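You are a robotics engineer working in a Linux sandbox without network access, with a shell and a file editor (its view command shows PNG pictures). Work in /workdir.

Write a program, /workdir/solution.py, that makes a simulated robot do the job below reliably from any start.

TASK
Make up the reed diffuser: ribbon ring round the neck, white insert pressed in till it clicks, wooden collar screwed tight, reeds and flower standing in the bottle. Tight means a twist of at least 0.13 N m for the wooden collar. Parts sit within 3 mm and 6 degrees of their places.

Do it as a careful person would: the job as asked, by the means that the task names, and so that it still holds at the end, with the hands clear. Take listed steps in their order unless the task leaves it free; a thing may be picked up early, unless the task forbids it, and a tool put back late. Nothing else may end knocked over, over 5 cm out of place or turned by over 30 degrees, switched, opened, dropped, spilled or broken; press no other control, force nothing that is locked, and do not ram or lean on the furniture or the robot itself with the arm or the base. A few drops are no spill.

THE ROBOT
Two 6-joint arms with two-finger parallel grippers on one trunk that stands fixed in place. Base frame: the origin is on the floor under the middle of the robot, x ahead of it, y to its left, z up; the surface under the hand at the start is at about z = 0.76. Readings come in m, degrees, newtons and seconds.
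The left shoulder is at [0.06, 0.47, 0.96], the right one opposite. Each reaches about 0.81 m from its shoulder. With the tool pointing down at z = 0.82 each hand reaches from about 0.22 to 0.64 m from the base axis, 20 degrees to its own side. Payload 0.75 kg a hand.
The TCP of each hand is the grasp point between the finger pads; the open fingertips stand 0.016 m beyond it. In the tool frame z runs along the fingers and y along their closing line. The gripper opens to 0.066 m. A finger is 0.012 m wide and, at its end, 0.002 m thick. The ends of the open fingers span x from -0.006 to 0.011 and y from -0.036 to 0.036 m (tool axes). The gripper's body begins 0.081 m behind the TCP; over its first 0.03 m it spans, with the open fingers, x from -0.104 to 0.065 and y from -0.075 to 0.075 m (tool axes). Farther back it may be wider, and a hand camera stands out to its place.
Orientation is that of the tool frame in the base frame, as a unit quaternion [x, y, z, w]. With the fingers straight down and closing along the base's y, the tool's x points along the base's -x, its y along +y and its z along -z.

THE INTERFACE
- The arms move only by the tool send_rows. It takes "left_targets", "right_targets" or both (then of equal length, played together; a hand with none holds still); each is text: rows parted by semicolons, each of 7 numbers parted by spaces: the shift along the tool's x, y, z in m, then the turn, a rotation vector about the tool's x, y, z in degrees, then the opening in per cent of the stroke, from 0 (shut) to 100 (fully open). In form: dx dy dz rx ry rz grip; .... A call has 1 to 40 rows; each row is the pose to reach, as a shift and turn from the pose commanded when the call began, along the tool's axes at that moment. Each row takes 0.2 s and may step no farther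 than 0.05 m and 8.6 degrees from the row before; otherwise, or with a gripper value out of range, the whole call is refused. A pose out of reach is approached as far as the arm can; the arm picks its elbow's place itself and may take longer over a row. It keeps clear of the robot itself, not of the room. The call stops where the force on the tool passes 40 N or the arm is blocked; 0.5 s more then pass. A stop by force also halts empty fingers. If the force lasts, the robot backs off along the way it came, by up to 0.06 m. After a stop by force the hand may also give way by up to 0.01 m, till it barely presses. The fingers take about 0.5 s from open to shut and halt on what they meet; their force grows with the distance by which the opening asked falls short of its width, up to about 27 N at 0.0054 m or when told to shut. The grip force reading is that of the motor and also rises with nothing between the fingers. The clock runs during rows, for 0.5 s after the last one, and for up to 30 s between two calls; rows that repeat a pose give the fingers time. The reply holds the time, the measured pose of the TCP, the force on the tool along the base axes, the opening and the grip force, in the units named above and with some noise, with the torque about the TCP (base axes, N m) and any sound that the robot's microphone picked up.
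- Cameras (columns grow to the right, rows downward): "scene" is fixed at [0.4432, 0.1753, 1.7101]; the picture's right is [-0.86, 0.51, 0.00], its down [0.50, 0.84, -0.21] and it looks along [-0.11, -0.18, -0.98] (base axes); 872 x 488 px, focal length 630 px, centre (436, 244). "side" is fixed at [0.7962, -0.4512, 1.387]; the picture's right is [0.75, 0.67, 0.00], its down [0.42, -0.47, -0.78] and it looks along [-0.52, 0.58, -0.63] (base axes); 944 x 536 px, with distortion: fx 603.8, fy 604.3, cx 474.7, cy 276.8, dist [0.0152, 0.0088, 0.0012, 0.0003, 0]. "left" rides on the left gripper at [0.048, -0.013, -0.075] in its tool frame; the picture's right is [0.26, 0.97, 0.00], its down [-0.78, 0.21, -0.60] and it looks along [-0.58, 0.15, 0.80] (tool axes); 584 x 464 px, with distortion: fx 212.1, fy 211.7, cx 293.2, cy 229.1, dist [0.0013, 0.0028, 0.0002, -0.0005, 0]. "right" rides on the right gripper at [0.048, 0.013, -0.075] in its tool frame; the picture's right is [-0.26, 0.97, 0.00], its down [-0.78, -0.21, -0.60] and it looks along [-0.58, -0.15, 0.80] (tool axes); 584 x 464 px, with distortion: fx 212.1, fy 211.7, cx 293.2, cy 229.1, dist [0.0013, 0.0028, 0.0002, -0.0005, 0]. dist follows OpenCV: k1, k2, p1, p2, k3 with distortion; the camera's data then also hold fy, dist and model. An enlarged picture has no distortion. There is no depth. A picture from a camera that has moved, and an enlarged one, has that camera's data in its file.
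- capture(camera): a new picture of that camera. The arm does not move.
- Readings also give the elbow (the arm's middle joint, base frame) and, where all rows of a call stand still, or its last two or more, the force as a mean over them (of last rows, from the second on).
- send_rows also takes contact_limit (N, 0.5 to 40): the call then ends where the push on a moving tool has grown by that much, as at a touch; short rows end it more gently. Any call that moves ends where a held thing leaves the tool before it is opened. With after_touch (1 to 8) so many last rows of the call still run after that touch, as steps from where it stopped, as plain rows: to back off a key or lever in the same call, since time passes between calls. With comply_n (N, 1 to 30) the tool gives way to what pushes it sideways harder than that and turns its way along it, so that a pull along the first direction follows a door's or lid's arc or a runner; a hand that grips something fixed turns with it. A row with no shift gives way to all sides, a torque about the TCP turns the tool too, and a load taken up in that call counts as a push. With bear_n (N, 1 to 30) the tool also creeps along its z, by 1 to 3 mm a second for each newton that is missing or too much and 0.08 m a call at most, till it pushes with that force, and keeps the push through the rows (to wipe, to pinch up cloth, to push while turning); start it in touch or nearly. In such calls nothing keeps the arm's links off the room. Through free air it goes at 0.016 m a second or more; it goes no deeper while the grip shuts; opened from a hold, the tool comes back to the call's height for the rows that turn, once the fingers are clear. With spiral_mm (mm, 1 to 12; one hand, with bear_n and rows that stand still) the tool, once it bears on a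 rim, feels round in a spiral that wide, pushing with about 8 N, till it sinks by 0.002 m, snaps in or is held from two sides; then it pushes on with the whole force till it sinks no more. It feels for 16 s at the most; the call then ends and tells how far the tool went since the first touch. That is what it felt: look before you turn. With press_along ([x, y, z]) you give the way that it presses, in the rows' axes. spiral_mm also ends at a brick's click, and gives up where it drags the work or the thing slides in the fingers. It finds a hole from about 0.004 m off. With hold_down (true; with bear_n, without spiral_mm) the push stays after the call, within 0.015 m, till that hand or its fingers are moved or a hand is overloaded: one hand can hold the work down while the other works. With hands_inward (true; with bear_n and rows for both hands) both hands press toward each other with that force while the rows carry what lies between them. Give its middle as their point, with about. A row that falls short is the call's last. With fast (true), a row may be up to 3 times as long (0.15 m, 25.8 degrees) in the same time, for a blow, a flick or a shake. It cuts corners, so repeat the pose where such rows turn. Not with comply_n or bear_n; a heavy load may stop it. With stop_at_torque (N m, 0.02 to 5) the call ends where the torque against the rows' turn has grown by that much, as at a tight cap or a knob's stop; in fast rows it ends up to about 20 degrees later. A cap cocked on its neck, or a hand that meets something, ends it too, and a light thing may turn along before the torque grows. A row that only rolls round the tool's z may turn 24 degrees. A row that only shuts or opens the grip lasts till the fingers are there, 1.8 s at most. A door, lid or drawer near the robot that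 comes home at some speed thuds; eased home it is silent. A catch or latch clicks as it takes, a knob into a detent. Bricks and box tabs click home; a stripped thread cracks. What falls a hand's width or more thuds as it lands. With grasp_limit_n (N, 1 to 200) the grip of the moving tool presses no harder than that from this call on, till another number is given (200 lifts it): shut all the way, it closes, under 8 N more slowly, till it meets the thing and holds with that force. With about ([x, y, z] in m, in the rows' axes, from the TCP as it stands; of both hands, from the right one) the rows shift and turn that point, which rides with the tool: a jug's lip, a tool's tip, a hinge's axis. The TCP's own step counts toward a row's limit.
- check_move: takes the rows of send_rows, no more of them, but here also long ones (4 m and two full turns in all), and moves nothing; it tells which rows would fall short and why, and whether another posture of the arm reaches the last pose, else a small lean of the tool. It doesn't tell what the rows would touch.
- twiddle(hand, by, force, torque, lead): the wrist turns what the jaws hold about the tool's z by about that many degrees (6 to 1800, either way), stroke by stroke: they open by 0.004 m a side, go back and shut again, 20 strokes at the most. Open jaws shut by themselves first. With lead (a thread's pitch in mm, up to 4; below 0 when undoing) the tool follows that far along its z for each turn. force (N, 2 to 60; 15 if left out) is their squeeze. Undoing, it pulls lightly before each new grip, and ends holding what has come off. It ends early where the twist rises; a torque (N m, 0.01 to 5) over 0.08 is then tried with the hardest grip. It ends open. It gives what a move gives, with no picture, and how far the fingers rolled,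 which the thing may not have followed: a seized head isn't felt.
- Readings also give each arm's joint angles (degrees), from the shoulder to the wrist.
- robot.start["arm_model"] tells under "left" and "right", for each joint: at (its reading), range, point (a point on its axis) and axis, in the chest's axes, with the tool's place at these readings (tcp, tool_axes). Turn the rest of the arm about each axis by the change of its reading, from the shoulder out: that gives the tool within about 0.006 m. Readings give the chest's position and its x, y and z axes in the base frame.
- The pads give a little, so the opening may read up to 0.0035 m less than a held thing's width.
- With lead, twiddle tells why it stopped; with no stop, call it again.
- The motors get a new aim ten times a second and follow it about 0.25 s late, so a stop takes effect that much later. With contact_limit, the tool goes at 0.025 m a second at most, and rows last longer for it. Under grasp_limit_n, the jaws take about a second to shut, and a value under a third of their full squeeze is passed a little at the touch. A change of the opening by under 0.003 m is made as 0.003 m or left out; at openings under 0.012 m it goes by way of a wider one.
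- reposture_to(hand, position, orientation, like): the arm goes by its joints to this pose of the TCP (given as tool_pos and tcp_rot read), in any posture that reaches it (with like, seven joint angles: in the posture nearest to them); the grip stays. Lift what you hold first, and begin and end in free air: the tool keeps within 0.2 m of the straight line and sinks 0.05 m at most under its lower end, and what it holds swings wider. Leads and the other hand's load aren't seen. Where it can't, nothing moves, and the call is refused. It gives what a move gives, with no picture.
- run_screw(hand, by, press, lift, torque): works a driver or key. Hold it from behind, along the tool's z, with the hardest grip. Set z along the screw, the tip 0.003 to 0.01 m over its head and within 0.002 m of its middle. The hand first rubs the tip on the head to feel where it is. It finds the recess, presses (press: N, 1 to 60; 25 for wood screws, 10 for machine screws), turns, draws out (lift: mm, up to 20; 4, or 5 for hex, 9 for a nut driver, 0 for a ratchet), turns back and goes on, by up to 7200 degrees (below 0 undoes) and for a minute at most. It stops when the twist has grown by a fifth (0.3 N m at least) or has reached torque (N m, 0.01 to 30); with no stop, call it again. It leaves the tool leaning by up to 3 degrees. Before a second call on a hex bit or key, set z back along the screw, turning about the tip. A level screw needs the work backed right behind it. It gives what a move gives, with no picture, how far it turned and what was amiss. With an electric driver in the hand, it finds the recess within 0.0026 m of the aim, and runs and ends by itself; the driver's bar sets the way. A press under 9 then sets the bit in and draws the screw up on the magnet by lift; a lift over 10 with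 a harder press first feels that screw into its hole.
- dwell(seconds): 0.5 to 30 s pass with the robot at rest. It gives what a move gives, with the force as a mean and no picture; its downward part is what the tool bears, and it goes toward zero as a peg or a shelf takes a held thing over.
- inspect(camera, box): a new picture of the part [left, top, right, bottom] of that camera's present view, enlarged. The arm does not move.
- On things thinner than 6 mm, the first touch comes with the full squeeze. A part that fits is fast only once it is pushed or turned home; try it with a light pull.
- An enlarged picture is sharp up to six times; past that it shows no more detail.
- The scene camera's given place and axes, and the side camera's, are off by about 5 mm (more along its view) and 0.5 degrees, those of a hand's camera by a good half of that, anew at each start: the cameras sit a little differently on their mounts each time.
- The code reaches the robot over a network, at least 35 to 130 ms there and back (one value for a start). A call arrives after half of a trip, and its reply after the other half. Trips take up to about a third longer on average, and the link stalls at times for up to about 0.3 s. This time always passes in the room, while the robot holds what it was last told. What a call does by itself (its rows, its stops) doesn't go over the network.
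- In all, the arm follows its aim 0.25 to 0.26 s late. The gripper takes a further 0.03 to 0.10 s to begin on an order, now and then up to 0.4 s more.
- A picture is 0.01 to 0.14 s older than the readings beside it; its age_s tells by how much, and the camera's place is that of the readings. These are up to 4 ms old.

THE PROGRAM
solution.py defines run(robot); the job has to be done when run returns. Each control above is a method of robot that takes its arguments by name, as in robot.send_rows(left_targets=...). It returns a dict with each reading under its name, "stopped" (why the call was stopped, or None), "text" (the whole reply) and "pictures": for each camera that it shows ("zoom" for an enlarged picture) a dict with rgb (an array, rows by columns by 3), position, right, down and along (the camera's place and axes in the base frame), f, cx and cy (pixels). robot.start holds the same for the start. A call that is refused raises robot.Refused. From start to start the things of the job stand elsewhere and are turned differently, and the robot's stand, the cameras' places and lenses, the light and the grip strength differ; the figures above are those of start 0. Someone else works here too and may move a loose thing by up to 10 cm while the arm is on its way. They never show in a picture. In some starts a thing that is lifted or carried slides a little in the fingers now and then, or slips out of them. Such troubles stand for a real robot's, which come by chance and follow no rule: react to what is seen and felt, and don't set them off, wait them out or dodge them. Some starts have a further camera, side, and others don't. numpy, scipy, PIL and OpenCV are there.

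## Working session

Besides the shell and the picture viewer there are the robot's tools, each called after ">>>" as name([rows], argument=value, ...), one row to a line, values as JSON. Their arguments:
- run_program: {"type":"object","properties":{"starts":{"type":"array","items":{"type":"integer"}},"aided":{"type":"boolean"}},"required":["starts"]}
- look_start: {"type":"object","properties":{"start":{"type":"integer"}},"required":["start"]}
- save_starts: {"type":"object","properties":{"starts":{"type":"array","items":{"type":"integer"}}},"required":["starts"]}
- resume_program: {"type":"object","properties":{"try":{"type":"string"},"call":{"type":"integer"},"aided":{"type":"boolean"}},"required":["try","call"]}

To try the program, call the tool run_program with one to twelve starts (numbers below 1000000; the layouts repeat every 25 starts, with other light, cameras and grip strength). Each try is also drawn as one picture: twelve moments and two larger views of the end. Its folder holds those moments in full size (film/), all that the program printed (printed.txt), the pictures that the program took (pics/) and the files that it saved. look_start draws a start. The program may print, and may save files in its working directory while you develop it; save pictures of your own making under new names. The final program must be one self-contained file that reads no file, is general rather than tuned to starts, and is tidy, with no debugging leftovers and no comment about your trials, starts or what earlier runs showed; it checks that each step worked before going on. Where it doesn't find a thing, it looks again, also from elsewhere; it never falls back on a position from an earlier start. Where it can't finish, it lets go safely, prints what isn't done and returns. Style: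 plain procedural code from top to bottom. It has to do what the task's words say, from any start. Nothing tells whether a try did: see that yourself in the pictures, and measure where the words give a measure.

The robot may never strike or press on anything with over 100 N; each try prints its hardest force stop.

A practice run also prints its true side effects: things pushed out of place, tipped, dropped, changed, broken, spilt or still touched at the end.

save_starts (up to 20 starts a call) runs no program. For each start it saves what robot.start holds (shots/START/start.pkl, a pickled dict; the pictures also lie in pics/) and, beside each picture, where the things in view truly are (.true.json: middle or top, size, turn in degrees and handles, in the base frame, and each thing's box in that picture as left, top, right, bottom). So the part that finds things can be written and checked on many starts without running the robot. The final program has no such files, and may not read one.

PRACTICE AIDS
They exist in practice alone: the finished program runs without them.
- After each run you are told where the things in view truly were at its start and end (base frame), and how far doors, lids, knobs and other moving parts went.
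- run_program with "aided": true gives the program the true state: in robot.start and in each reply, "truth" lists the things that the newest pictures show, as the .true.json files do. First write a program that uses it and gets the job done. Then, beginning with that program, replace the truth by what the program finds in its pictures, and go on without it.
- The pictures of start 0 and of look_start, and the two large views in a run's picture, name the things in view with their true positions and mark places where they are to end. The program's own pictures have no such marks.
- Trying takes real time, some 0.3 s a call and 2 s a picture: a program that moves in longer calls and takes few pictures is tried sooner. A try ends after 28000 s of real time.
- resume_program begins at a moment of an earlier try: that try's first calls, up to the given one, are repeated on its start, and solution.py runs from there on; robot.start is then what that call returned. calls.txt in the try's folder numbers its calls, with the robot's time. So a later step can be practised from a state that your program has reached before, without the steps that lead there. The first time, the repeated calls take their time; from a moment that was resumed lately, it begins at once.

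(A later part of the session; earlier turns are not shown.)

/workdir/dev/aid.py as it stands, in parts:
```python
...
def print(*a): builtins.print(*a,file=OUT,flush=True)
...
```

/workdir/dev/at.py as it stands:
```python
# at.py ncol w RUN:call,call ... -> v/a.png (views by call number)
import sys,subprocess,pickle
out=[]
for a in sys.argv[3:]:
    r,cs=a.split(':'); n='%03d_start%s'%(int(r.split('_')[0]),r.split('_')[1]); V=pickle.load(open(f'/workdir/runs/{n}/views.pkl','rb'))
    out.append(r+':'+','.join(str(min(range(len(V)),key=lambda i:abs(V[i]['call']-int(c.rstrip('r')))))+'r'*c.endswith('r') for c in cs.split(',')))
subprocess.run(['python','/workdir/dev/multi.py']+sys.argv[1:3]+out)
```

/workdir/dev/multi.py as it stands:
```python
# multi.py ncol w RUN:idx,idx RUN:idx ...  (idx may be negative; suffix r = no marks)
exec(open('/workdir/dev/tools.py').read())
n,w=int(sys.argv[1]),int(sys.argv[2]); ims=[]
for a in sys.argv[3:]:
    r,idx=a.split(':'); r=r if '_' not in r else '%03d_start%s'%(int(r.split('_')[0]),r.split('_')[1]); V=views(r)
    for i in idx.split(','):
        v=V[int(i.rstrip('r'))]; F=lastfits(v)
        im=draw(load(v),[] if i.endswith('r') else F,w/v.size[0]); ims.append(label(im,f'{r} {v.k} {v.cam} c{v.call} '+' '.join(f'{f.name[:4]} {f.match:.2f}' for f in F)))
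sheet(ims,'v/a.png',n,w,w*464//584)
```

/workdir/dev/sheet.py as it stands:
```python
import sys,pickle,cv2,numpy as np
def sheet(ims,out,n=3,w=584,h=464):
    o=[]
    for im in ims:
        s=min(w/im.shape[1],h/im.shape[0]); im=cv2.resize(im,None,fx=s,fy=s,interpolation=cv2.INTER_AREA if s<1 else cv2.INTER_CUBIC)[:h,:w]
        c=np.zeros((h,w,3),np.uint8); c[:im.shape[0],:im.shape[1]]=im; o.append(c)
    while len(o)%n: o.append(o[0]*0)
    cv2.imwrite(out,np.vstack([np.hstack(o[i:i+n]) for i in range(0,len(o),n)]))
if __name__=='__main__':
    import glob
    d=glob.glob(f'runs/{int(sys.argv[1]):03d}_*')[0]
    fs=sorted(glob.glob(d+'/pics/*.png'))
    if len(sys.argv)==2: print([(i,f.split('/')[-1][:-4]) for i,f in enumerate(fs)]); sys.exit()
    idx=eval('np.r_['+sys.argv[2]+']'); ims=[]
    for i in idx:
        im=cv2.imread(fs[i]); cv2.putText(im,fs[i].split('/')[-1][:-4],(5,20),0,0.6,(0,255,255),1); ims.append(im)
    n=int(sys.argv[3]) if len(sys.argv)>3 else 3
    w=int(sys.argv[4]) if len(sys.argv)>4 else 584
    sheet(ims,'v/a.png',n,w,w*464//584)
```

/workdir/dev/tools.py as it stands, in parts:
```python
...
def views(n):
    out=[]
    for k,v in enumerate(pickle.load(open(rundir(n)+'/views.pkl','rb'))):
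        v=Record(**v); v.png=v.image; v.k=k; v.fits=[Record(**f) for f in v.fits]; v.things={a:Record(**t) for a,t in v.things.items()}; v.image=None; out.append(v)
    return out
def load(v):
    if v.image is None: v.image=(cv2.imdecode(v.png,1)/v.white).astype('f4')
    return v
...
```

View /workdir/v/a.png

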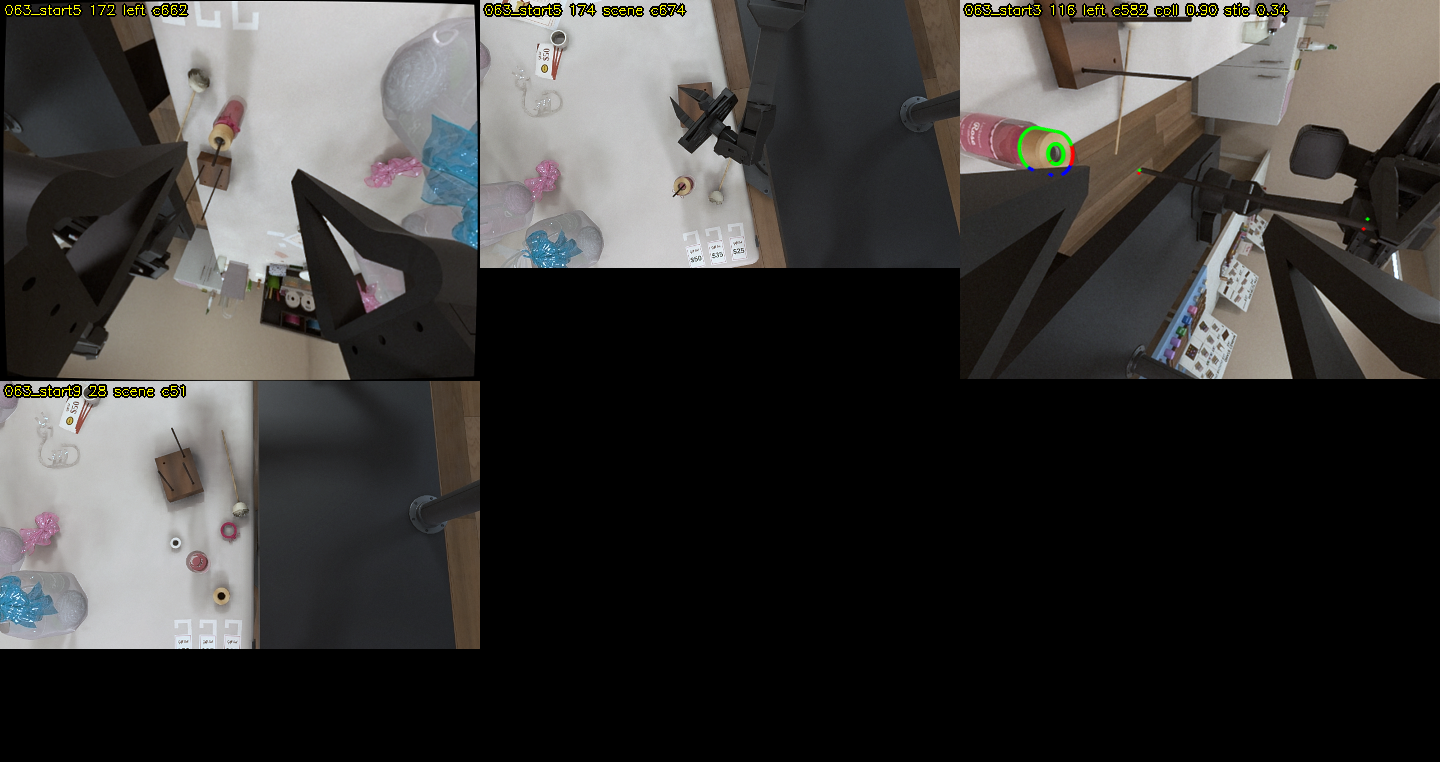

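```bash
cd /workdir; python - <<'E'
import pickle
V=pickle.load(open('runs/063_start5/views.pkl','rb'))
last=None
for v in V:
    t=v['truth'].get('block')
    if t and (t['centre'],t['yaw'])!=last: print(v['call'],v['cam'],t['centre'],t['yaw']); last=(t['centre'],t['yaw'])
E
grep -E " c(66[2-9]|67[0-3]) " runs/063_start5/out.txt | grep -E "travel|TEXT" | cut -c1-120; grep -h -E " block [0-9]" -A1 runs/05[6-9]*/out.txt runs/063*/out.txt | grep -v '^--' | sed -E 's/^ *[0-9.]+ c[0-9]+ +//' | paste - - | tr -s ' ' | tr '\n' ';'; python dev/at.py 2 600 63_5:666,666r; cat dev/tools.py | head -50
```

```text
7 scene [0.331, -0.161, 0.777] -81.0
603 left [0.328, -0.133, 0.777] -96.0
 744.0 c662    travel left 0 2 [ -9. -29. 108.   4.  80.  -6.] [0.1   0.222]
 748.8 c664    travel right 0 2 [ 71.  34.  70. -53. 107. -55.] [0.075 0.053]
block 0.98 117	seen 1 [-1.5 0. -0. ];block 1.0 150	seen 2 [ 0.1 -0.5 0. ];block 0.99 123	seen 3 [ 0. -0.3 0. ];block 0.93 133	seen 1 [-0.5 0.7 0. ];block 0.67 100	seen 2 [ 0.6 -0.6 0. ];block 0.96 109	seen 3 [-0.9 0.3 0. ];block 1.0 146	seen 1 [0.9 0.3 0. ];block 0.99 97	seen 3 [-0.4 -0.4 0. ];block 0.78 115	seen 2 [0.3 0.8 0. ];block 0.95 130	seen 1 [ 0.1 -0.2 0. ];block 0.95 146	seen 3 [-0.7 -0.7 0. ];block 1.0 129	seen 2 [ 0.2 -0.5 0. ];block 0.84 123	seen 1 [-0.3 0.2 0. ];block 0.65 98	seen 2 [-0.1 -0.5 0. ];block 0.99 127	seen 3 [-0.1 0.1 0. ];block 0.94 131	seen 1 [0.1 0.1 0. ];block 0.99 150	seen 3 [-0.5 -0.7 0. ];block 1.0 130	seen 2 [-0.1 -0.3 0. ];block 0.84 107	seen 2 [-0.4 -1.3 -0. ];block 0.9 119	seen 3 [-0.4 1.3 0. ];block 0.61 60	seen 1 [-0.9 0.4 0. ];block 1.0 147	seen 1 [-0.7 1.8 -0. ];block 0.73 104	seen 2 [ 0.2 -2.6 0. ];block 0.98 124	seen 3 [-0.7 -1.1 0. ];block 1.0 147	seen 1 [-0.3 -0.2 -0. ];block 0.68 92	seen 2 [0. 0. 0.];block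 0.98 109	seen 3 [-1.1 -0.4 0. ];block 0.99 146	seen 1 [-0.7 0.7 0. ];block 0.91 136	seen 2 [-1. 0.2 0. ];block 1.0 126	seen 3 [-0.8 -1.3 0. ];block 0.99 145	seen 1 [-0.1 -0.6 0. ];block 0.73 46	seen 2 [ 3.9 -7.2 0. ];block 1.0 123	seen 1 [-0.5 -0.3 0. ];block 0.96 88	seen 3 [-0.2 1.9 0. ];block 0.91 134	seen 2 [-2.5 -2.3 0. ];import pickle, json, glob, sys, os
sys.path.insert(0,'/workdir/dev')
from sheet import sheet
for f in sorted(glob.glob('/workdir/src/p*.py')): exec(compile(open(f).read(),f,'exec'))
np.set_printoptions(precision=4,suppress=True,linewidth=200)
NAMES={'ring':'ribbon ring','insert':'neck insert','collar':'wooden collar','bottle':'diffuser bottle','block':'reed block','flower':'wood flower'}
def rawview(p,white=None): return make_view(p,np.array(p['position']),np.c_[p['right'],p['down'],p['along']],white)
def loadpic(f):
    f=f.replace('.png','')
    p={k:(np.array(v) if isinstance(v,list) else v) for k,v in json.load(open(f+'.json')).items()}; p['rgb']=cv2.imread(f+'.png')[:,:,::-1]; return p
def start_truth(s):
    T={}
    for f in glob.glob(f'/workdir/shots/{s%25}/pics/*.true.json'):
        for t in json.load(open(f))['things']:
            for k,n in NAMES.items():
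                if t['name']==n: T[k]=t
    return T
def draw(view,fits,scale=1,crop=False):
    im=np.clip(view.image[:,:,::-1]*190,0,255).astype('u1')
    if crop:
        P=np.vstack([f.debug[0] for f in fits if hasattr(f,'debug')] or [view.size[None]/2]); P=np.clip(P,0,view.size-1)
        c=(P.min(0)+P.max(0))/2; r=max(np.ptp(P,axis=0).max()*0.6,15); scale=crop/2/r; o=c-r
    else: o=np.zeros(2)
    im=cv2.warpAffine(im,np.array([[scale,0,-o[0]*scale],[0,scale,-o[1]*scale]]),(crop,crop) if crop else tuple((view.size*scale).astype(int)),flags=cv2.INTER_CUBIC)
    for f in fits:
        if not hasattr(f,'debug'): continue
        for a,b,g,u in zip(*f.debug[:4]):
            cv2.circle(im,tuple(np.round(np.clip((a-o)*scale,-1e4,1e4)*16).astype(int)),18,(0,255,0) if g else (0,0,255) if u else (255,0,0),-1,cv2.LINE_AA,4)
    return im
def label(im,t):
    cv2.putText(im,t,(4,14),0,0.45,(0,0,0),3); cv2.putText(im,t,(4,14),0,0.45,(0,255,255),1); return im
def rundir(n): return glob.glob(f'/workdir/runs/{int(n):03d}_*')[0] if '_' not in str(n) else f'/workdir/runs/{n}'
def views(n):
    out=[]
    for k,v in enumerate(pickle.load(open(rundir(n)+'/views.pkl','rb'))):
        v=Record(**v); v.png=v.image; v.k=k; v.fits=[Record(**f) for f in v.fits]; v.things={a:Record(**t) for a,t in v.things.items()}; v.image=None; out.append(v)
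    return out
def load(v):
    if v.image is None: v.image=(cv2.imdecode(v.png,1)/v.white).astype('f4')
    return v
def lastfits(v): return list({f.name:f for f in v.fits}.values())
def truth_cell(s):
    st=pickle.load(open(f'/workdir/shots/{s}/start.pkl','rb')); cell=make_cell(Record(start=st)); T=start_truth(s)
    for k,t in T.items():
        c=np.array(t['centre'])
        if k=='flower':
            d=turn(2,t['yaw']-90)@turn(1,t['tilt']-90)@X; cell.things[k]=Record(name=k,place=c-0.118*d,axes=swing(Z,d))
        else: set_thing(cell,Record(name=k,place=np.r_[c[:2],TABLE],axes=turn(2,t['yaw']),full=[0,1,2]))
    for f in glob.glob(f'/workdir/shots/{s}/pics/*.true.json'):
        for t in json.load(open(f))['things']:
```

View /workdir/v/a.png

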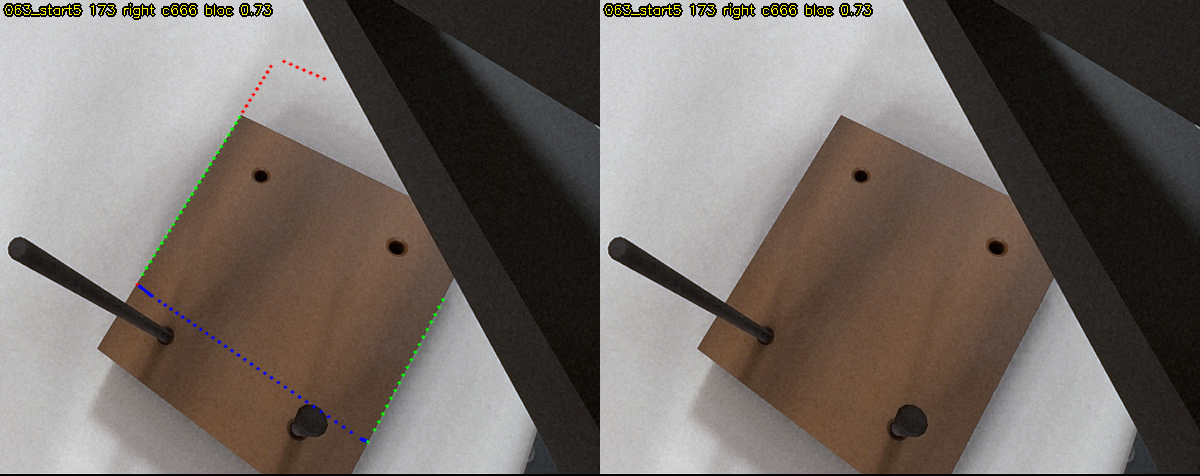

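```bash
cd /workdir && wc -l src/*.py && cat build.sh && cat dev/ed.py && cat src/p1_base.py
```

```text
    82 src/p1_base.py
   321 src/p2_vision.py
    95 src/p2b_sticks.py
   352 src/p3_arm.py
   144 src/p4_plan.py
   311 src/p5_map.py
   336 src/p6_parts.py
   133 src/p7_insert.py
   173 src/p8_collar.py
   273 src/p9a_sticks.py
   130 src/p9b_job.py
  2350 total
#!/bin/bash
# build.sh            -> full debug build;  build.sh x1 [cell.pkl] -> experiment dev/x1.py (optionally resumed from a saved cell); build.sh final
cd /workdir
if [ "$1" = final ]; then cat src/p*.py | grep -v '#DBG' > solution.py; exit; fi
cat src/p*.py dev/dbg.py > solution.py
if [ -n "$1" ] && [ "$1" != - ]; then cat dev/$1.py >> solution.py; fi
python - "$2" >> solution.py <<'PY'
import sys,base64,zlib,pickle,re
f=sys.argv[1]
if f:
    c=pickle.load(open(f,'rb'))
    import numpy as np
    for p in c.cameras.values(): p['rgb']=np.zeros_like(p['rgb'])
    print('_CELL=%r'%base64.b64encode(zlib.compress(pickle.dumps(c)))); print('_ST.calls=%s'%re.findall(r'_(\d+)\.pkl',f)[0])
else: print('_CELL=None')
print('''
def run(robot):
    import base64,zlib,traceback
    robot=dbg_wrap(robot)
    if _CELL: cell=_pk.loads(zlib.decompress(base64.b64decode(_CELL))); cell.robot=robot; vars(cell).update({k:v for k,v in _NEW.items() if k not in vars(cell)})
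    else: cell=make_cell(robot)
    try: job(cell)
    except Exception: dbg(traceback.format_exc()); print(traceback.format_exc()[-300:])
    dbg_end()''')
PY
def sub(f,a,b,n=1):
    f='/workdir/'+f if '/' in f else __import__('glob').glob('/workdir/src/'+f+'*')[0]
    s=open(f).read(); assert s.count(a)>=1,(f,a); assert n==0 or s.count(a)==1,('many',a); open(f,'w').write(s.replace(a,b))
def between(f,a,b,new):
    f=__import__('glob').glob('/workdir/src/'+f+'*')[0]; s=open(f).read(); i=s.index(a); j=s.index(b,i+1) if b else len(s); open(f,'w').write(s[:i]+new+s[j:])
"""Make up the reed diffuser: ribbon ring, insert, collar, reeds and flower.

The scene camera maps the table, the hand cameras calibrate the arms and measure every
grasp and every fit, and each step is checked in pictures before the next one begins.
Lengths are in metres, angles in degrees, all in the base frame unless a name says otherwise.
"""
from types import SimpleNamespace as Record

import cv2
import numpy as np
from scipy.ndimage import gaussian_filter1d
from scipy.optimize import least_squares
from scipy.spatial.transform import Rotation

X, Y, Z = np.eye(3)
TABLE = 0.76

# Round parts as stacks of cylinders (radius, bottom, top), and the radii of their holes.
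SHOULDER, MOUTH = 0.092, 0.118
STACK = {
    "ring": [(0.020, 0.0, 0.009)],
    "insert": [(0.0096, 0.0, 0.0004), (0.01003, 0.0004, 0.0105), (0.0126, 0.0105, 0.0109),
               (0.01296, 0.0109, 0.0122), (0.0125, 0.0122, 0.0127)],
    "collar": [(0.0195, 0.0, 0.024)],
    "bottle": [(0.0236, 0.001, 0.045), (0.024, 0.045, 0.089), (0.0215, 0.089, SHOULDER), (0.0128, SHOULDER, MOUTH)],
}
SEAT = {"ring": 0.0915, "insert": 0.1078, "collar": 0.104, "reeds": 0.0, "flower": 0.004}
HOLE = {"ring": 0.0144, "insert": 0.007, "collar": 0.009}
BOW = np.array([[x, y, 0.0045] for x in np.arange(-0.018, 0.019, 0.003) for y in (-0.023, -0.025)])
BLOCK = np.array([0.110, 0.090, 0.034])
REED_HOLES = [np.array([x, y, 0.0]) for x in (-0.038, 0.038) for y in (-0.026, 0.026)]
REED, STEM, HEAD, STICK_RADIUS = 0.190, 0.200, 0.036, 0.002


# ---------------------------------------------------------------- geometry

def norm(v):
    return np.linalg.norm(v, axis=-1)


def unit(v):
    return v / np.maximum(norm(v), 1e-12)[..., None]


def angle_between(a, b):
    return np.degrees(np.arccos(np.clip(np.sum(unit(a) * unit(b), axis=-1), -1, 1)))


def turn(axis, degrees):
    """Rotation matrices about the x, y or z axis (0, 1, 2), one for each angle."""
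    a = np.radians(degrees)
    i, j = (axis + 1) % 3, (axis + 2) % 3
    m = np.zeros(np.shape(a) + (3, 3))
    m[..., axis, axis] = 1
    m[..., i, i] = m[..., j, j] = np.cos(a)
    m[..., j, i] = np.sin(a)
    m[..., i, j] = -m[..., j, i]
    return m


def spin(vector):
    """Rotation matrix of a rotation vector in radians."""
    return Rotation.from_rotvec(vector).as_matrix()


def swing(a, b):
    """The smallest rotation that takes direction a to direction b."""
    return spin(unit(np.cross(a, b)) * np.radians(angle_between(a, b)))


def heading(v):
    return np.degrees(np.arctan2(v[..., 1], v[..., 0]))


def circle(radius, z, count=72):
    a = np.linspace(0, 2 * np.pi, count, endpoint=False)
    return np.stack([radius * np.cos(a), radius * np.sin(a), np.full(count, z)], axis=1)


def line(a, b, count):
    return a + np.linspace(0, 1, count)[:, None] * (b - a)
```

```bash
cd /workdir && cat src/p6_parts.py
```

```text
# ---------------------------------------------------------------- taking and setting down the round parts

# How each part is held: its width, the grip force, the height on it where the pads' middle line
# crosses its axis, and the height of the fingers' lowest corner.
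GRASP = {"ring": Record(width=0.040, force=12, height=0.007, floor=0.002),
         "insert": Record(width=0.026, force=200, height=0.012, floor=0.0072),
         "collar": Record(width=0.039, force=200, height=0.016, floor=0.006),
         "bottle": Record(width=0.026, force=200, height=0.111, floor=0.103)}
BEARINGS = np.arange(0, 360, 15.0)
# The tool's leans and rolls for taking a part, from the best to the worst.
LEANS = [(0, 0), (10, 0), (10, 180), (20, 0), (20, 180), (30, 180), (40, 180), (50, 180), (30, 0), (40, 0), (50, 0)]


def grip_point(name, lean):
    """The point of the tool that goes to a part's axis."""
    grasp, lean = GRASP[name], np.radians(lean)
    return (FINGERTIP - (grasp.height - grasp.floor - 0.006 * np.sin(lean)) / np.cos(lean)) * Z


def bottle_parts(cell):
    return ("bottle", *cell.fitted)


def merits(cell, arm, point, place, axes, hand, but=(), spare=0.03):
    """For each way to turn the tool: the posture that has its point at place, and from 0 to 1 how well it suits."""
    joints = joints_for(arm, place - axes @ point, axes)
    merit = np.minimum(range_left(joints) / 6, range_left(joints + 10 * RAISE) / 2)
    avoid = obstacles(cell, arm, but, other=False)
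    for rise in (0, 3, 6, 9):
        able = merit > 0
        gap = clearance(arm, joints[able] + rise * RAISE, hand, avoid, spare)
        merit[able] = np.minimum(merit[able], (gap - 0.002) / 0.016)
    return joints, np.minimum(merit, 1)


def awkwardness(joints):
    """How much a posture counts against a plan: a twisted wrist does, and so does a stretched arm, which is unsteady."""
    return 0.0015 * np.abs(joints[..., 3]) + 0.0005 * np.abs(joints[..., 5]) + 0.01 * np.maximum(50 - joints[..., 2], 0)


def best_pose(cell, arm, point, place, axes, hand, but=(), allowed=True):
    """The best of the ways to turn the tool; its score is below 0 if none will do."""
    joints, merit = merits(cell, arm, point, place, axes, hand, but)
    score = np.where((merit > 0) & allowed, 1 + merit - awkwardness(joints), -9)
    best = np.argmax(score)
    return Record(arm=arm, point=point, axes=axes[best], joints=joints[best], score=score[best])


def waist_bearings(arm, place):
    """Bearings of the tool at which its fingers close about the way that the waist moves them."""
    return heading(place - arm.shoulder) + np.array([-24, -12, 0, 12, 24, 156, 204])


def plan_carry(cell, thing, goal):
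    """The best hand and lean to take a part and to hold it over a goal; None if no hand can do both.

    Work at the bottle's neck takes an almost upright tool, whose camera sees both the part and the bottle.
    """
    name, grasp, plans = thing.name, GRASP[thing.name], []
    hand, to_neck = hand_beads(min(grasp.width + 0.022, STROKE)), goal[2] > TABLE + 0.05
    but = (name,) + bottle_parts(cell) * bool(to_neck)
    for rank, (lean, roll) in enumerate(LEANS[:(2 if name == "insert" else 4) if to_neck else None]):
        axes, point = tool_axes(BEARINGS, lean, roll), grip_point(name, lean)
        beside_bow = np.abs(axes[:, :, 1] @ thing.axes[:, 1]) < 0.33 if name == "ring" else True
        for arm in cell.arms:
            plan = best_pose(cell, arm, point, thing.place + grasp.height * Z, axes, hand,
                             but if thing.place[2] > TABLE + 0.05 else (name,), beside_bow)
            if plan.score > 0:
                there = tool_axes(waist_bearings(arm, goal), lean, roll) if name == "insert" and to_neck else axes
                plan.score = min(plan.score, best_pose(cell, arm, point, goal + grasp.height * Z, there, hand, but).score)
                plan.score -= 0.04 * rank
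                plans.append(plan)
        if any(plan.score > 1.6 for plan in plans):
            break
    return max((plan for plan in plans if plan.score > 0), key=lambda plan: plan.score, default=None)


def go_over(cell, arm, joints, height):
    """Bring a hand to stand some height over a posture, with the other arm out of the way."""
    park(cell, other_arm(cell, arm))
    travel(cell, arm, raised(arm, joints, height))


def look_at_part(cell, arm, name, within):
    """Measure a part on the table with a hand's camera, and check that it is within a distance of its mapped place."""
    thing = cell.things[name]
    top = STACK[name][-1][2] * Z
    for spare, radius in ((0.04, 0.012), (0.5, 0.12)):
        view = look(cell, arm, thing.place + [0 * top, top], spare)
        found = locate(cell, view, name, thing.place, radius)
        if found:
            set_thing(cell, on_table(view, found))
            dbg("   seen", name, np.round((cell.things[name].place - thing.place)[:2] * 1000, 1), round(found.match, 2))  #DBG
            if norm(cell.things[name].place - thing.place) < within:
                return found
            break
    raise RuntimeError(f"the {name} isn't where it was")


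def holding(arm):
    if arm.load.name in BARE:
        return 0.0003 < arm.opening < 0.006
    return -0.006 < arm.opening - GRASP[arm.load.name].width < 0.004


def close_on(cell, name, plan):
    """Come down on a part that the hand is lined up with, and grasp it."""
    arm, grasp, thing = plan.arm, GRASP[name], cell.things[name]
    if lower(cell, arm, plan.point, along(thing, grasp.height)[2], 0.0012) > 0.004:
        raise RuntimeError(f"the hand doesn't get down to the {name}")
    dbg("   at grasp", (point_now(arm, plan.point) - along(thing, grasp.height)) * 1000)  #DBG
    set_grip(cell, arm, 0, grasp.force)
    hold(arm, cell.things.pop(name))
    arm.load.place[1] -= along(arm.load, grasp.height)[1]
    dbg("   opening", arm.opening)  #DBG
    if not holding(arm):
        raise RuntimeError(f"the hand missed the {name}")


def take(cell, name, plan):
    """Grasp a part that stands on the table, and lift it."""
    arm, grasp = plan.arm, GRASP[name]
    dbg("take", name, arm.side, np.round(plan.joints), round(angle_between(plan.axes[:, 2], -Z)), round(plan.score, 2))  #DBG
    set_grip(cell, arm, grasp.width + 0.022)
    go_over(cell, arm, plan.joints, 0.06)
    look_at_part(cell, arm, name, 0.01)
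    line_up(cell, arm, plan.point, along(cell.things[name], grasp.height), plan.axes, 0.003)
    lower(cell, arm, plan.point, TABLE + grasp.height + 0.03, 0.004)
    look_at_part(cell, arm, name, 0.005)
    line_up(cell, arm, plan.point, along(cell.things[name], grasp.height), plan.axes, 0.0012)
    close_on(cell, name, plan)
    lift(cell, arm, 0.025 if name == "bottle" else 0.05)


def upright(arm, bearings=BEARINGS):
    """The ways to turn a tool so that its load stands upright."""
    return turn(2, bearings) @ turn(1, 180) @ swing(arm.load.axes[:, 2], -Z)


def release(cell, arm, width):
    set_grip(cell, arm, width)
    thing, arm.load = carried(arm), None
    set_thing(cell, thing)


def free_spots(cell, thing):
    """Places on bare cloth with room round them for a thing, nearest first."""
    grid = table_grid((0.19, -0.31), (0.63, 0.31))
    own = norm(grid[..., :2] - thing.place[:2]) < (0.05 if thing.name in cell.things else 0)
    bare = band(np.maximum(level_masks(look(cell), grid, TABLE).cloth, own), 0, 0.042)
    spots = grid[::13, ::13][bare[::13, ::13] > 0.9] + TABLE * Z
    others = thing_beads([other for key, other in cell.things.items() if key != thing.name])
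    spots = spots[(norm(spots[:, None, :2] - others[:, :2]) - others[:, 3]).min(axis=1) > 0.045]
    return spots[np.argsort(norm(spots - thing.place))]


def plan_set_down(cell, arm, place, allowed=True):
    hand = hand_beads(min(GRASP[arm.load.name].width + 0.022, STROKE))
    return best_pose(cell, arm, arm.load.place, place, upright(arm), hand, allowed=allowed)


def set_down(cell, arm, place, onward=None):
    """Stand the part in a hand on the table; the ring if possible with its bow clear of the fingers that take it onward."""
    name, plan = arm.load.name, plan_set_down(cell, arm, place)
    if onward and name == "ring":
        turned = plan_set_down(cell, arm, place, np.abs(upright(arm) @ arm.load.axes[:, 1] @ onward.axes[:, 1]) < 0.2)
        plan = turned if turned.score > 1.1 else plan
    if plan.score < 0:
        raise RuntimeError(f"the hand can't put the {name} down")
    travel(cell, arm, raised(arm, plan.joints, 0.03), margin=0.015, pace=0.5 if name == "bottle" else 1.0)
    line_up(cell, arm, arm.load.place, place, plan.axes, 0.004, skew=1.0)
    lower(cell, arm, arm.load.place, TABLE - 0.002)
    release(cell, arm, GRASP[name].width + 0.022)
    set_thing(cell, Record(name=name, place=place, axes=turn(2, heading(cell.things[name].axes[:, 0]))))
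    lift(cell, arm, 0.05)
    look_at_part(cell, arm, name, 0.015)


def relay(cell, name, goal, score):
    """Move a part to a place from which it is easier to carry to a goal, if there is one."""
    for arm in cell.arms:
        park(cell, arm)
    thing = cell.things[name]
    spots = free_spots(cell, thing)
    shoulders = [min((arm.shoulder for arm in cell.arms), key=lambda shoulder: norm(shoulder - end)) for end in (thing.place, goal)]
    for place in spots[np.argsort(np.maximum(norm(spots - shoulders[0]), norm(spots - shoulders[1])))][:40]:
        onward = plan_carry(cell, Record(name=name, place=place, axes=thing.axes), goal)
        first = onward and onward.score > 1.5 and plan_carry(cell, thing, place)
        if first and first.score > score + 0.1:
            take(cell, name, first)
            measure_load(cell, first.arm)
            return set_down(cell, first.arm, place, onward)


def holder_of(cell, name):
    return next((arm for arm in cell.arms if arm.load and arm.load.name == name), None)


def fetch(cell, name):
    """Get a part into a hand that can hold it over the bottle, by way of the other hand if need be."""
    if holder_of(cell, name) is None:
        mouth = along(cell.things["bottle"], MOUTH)
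        plan = plan_carry(cell, cell.things[name], mouth)
        if plan is None or plan.score < 1.15:
            relay(cell, name, mouth, plan.score if plan else 0)
            plan = plan_carry(cell, cell.things[name], mouth)
        if plan is None:
            raise RuntimeError(f"no hand can bring the {name} to the bottle")
        take(cell, name, plan)
    measure_load(cell, holder_of(cell, name))
    return holder_of(cell, name)


def fit_swung(cell, view, thing, pivot, axis):
    """Fit a part that may have swung about an axis through a pivot."""
    edges_of, best = shaded_outline if thing.name == "insert" else outline, None
    for degrees in (0, 12, -12, 24, -24, 36, -36):
        swung = spin(np.radians(degrees) * axis)
        found = Record(name=thing.name, place=pivot + swung @ (thing.place - pivot), axes=swung @ thing.axes)
        for reach, lean in ((0.004, 8.0), (0.001, 4.0)):
            found = refit(cell, view, found, reach=reach, slack=(0.004,) * 3, lean=lean, edges_of=edges_of)
        if best is None or found.match > best.match + 0.03:
            best = found
        if best.match > 0.8:
            break
    dbg("   swung", thing.name, round(best.match, 2), np.round((best.place - thing.place) * 1000, 1), np.round(best.axes[:2, 2] * 57.3, 1))  #DBG
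    dbg_compare(best)  #DBG
    return best


def fit_load(cell, arm):
    thing, grasp = carried(arm), GRASP[arm.load.name]
    pinch = along(thing, grasp.height)
    return fit_swung(cell, look(cell, arm, pinch, 0.012 + 0.5 * grasp.width), thing, pinch, tool_pose(arm)[1][:, 1])


def measure_load(cell, arm):
    """See how a hand holds its part, which may have slid or swung between the fingers."""
    found = fit_load(cell, arm)
    if not holding(arm) or not found.good:
        raise RuntimeError(f"the {found.name} has slipped in the fingers")
    hold(arm, found)


def measure_bottle(cell, arm):
    """Measure the bottle closely, from a hand that is over it. Gives the place of its mouth."""
    bottle, screens, best = cell.things["bottle"], others_than(cell, "bottle"), None
    view = look(cell, arm, bottle.place + [0.06 * Z, (MOUTH + 0.01) * Z], 0.03)
    for shift in np.vstack([0 * Z, circle(0.0022, 0, 6)]):
        found = Record(name="bottle", place=bottle.place + shift, axes=bottle.axes)
        for reach, slack in ((0.002, (0.002, 0.002, 0.001)), (0.0007, (0.002,) * 3)):
            found = refit(cell, view, found, screens, reach=reach, slack=slack, lean=0.3, edges_of=rim_outline)
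        if best is None or found.match > best.match:
            best = found
        if best.match > 0.75:
            break
    dbg("   bottle", round(best.match, 2))  #DBG
    dbg_compare(best)  #DBG
    if not best.good:
        raise RuntimeError("the bottle isn't where it was")
    set_thing(cell, on_table(view, best))
    return along(best, MOUTH)


def measure_on_neck(cell, arm, name):
    """The pose of a part that sits about upright on the bottle, as the hand over it sees it, and how far above its seat."""
    look_at_part(cell, arm, "bottle", 0.015)
    bottle = cell.things["bottle"]
    seat, best = along(bottle, SEAT[name]), None
    view = look(cell, arm, seat + STACK[name][-1][2] / 2 * Z, 0.035)
    neck = [Record(name="neck", place=bottle.place, axes=np.eye(3))] * (name == "ring")
    for rise in (0, 0.005):
        found = Record(name=name, place=seat + rise * Z, axes=np.eye(3))
        for reach in (0.004, 0.001):
            found = refit(cell, view, found, neck, reach=reach, slack=(0.002,) * 3, lean=0.5 if name == "ring" else 3.0)
        if best is None or found.match > best.match + 0.05:
            best = found
    best.rise = (best.place - seat)[2]
    best.good = best.match > GOOD_MATCH[name] - 0.15 and norm((best.place - seat)[:2]) < 0.006
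    dbg("   on neck", name, round(best.match, 2), np.round((best.place - seat) * 1000, 1), np.round(best.axes[:2, 2] * 57.3, 1))  #DBG
    return best


def check_on_neck(cell, arm, name):
    """Check that a part sits level and low on the bottle, and count it as fitted."""
    cell.things.pop(name, None)
    found = measure_on_neck(cell, arm, name)
    dbg_true(name)  #DBG
    if not found.good or found.rise > 0.008 or angle_between(found.axes[:, 2], Z) > 8:
        raise RuntimeError(f"the {name} doesn't sit right on the bottle")
    cell.fitted.append(name)
    set_thing(cell, cell.things["bottle"])


def enter_neck(cell, arm, offset):
    """Line a ring or collar up with the bottle's mouth and lower it a little over the rim.

    Gives the place of the mouth, and the direction of the part's side that has caught on the rim, if one has.
    """
    name = arm.load.name
    plan = best_pose(cell, arm, arm.load.place, along(cell.things["bottle"], MOUTH), upright(arm), hand_beads(STROKE), bottle_parts(cell))
    if plan.score < 0:
        raise RuntimeError(f"the hand can't hold the {name} over the bottle")
    go_over(cell, arm, plan.joints, 0.055)
    look_at_part(cell, arm, "bottle", 0.015)
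    for above, tolerance in ((0.025, 0.002), (0.007, 0.001), (-0.0055, 0.0005)):
        mouth = measure_bottle(cell, arm)
        if above > 0:
            measure_load(cell, arm)
        axes = swing(plan.axes @ arm.load.axes[:, 2], Z) @ plan.axes
        line_up(cell, arm, arm.load.place, mouth + offset, axes, tolerance)
        short = lower(cell, arm, arm.load.place, mouth[2] + above, 0.002 if above > 0 else 0.001)
    thought, found = carried(arm), fit_load(cell, arm)
    cocked = (thought.axes[:, 2] - found.axes[:, 2]) * [1, 1, 0]
    highest = thought.place[2] + 0.015 * norm(cocked) + max((found.place - thought.place)[2] - 0.0015, 0)
    dbg("   entered", round(short * 1000, 1), np.round((thought.place - mouth) * 1000, 1), round((highest - mouth[2]) * 1000, 1))  #DBG
    return mouth, None if short < 0.0025 and highest < mouth[2] - 0.0025 else cocked


def slip_over_neck(cell, name, height):
    """Fetch the ring or the collar, lower it over the bottle's neck to a height, and let go."""
    arm, offset = fetch(cell, name), 0 * Z
    for _ in range(4):
        mouth, caught = enter_neck(cell, arm, offset)
        if caught is None:
            break
        offset = offset + 0.001 * unit(caught) * min(norm(caught) / 0.1, 1)
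        lift(cell, arm, 0.05)
        measure_load(cell, arm)
    if caught is not None or lower(cell, arm, arm.load.place, mouth[2] - MOUTH + height) > 0.005:
        raise RuntimeError(f"the {name} doesn't go over the neck")
    release(cell, arm, GRASP[name].width + 0.02)
    lift(cell, arm, 0.06)
    return arm
```

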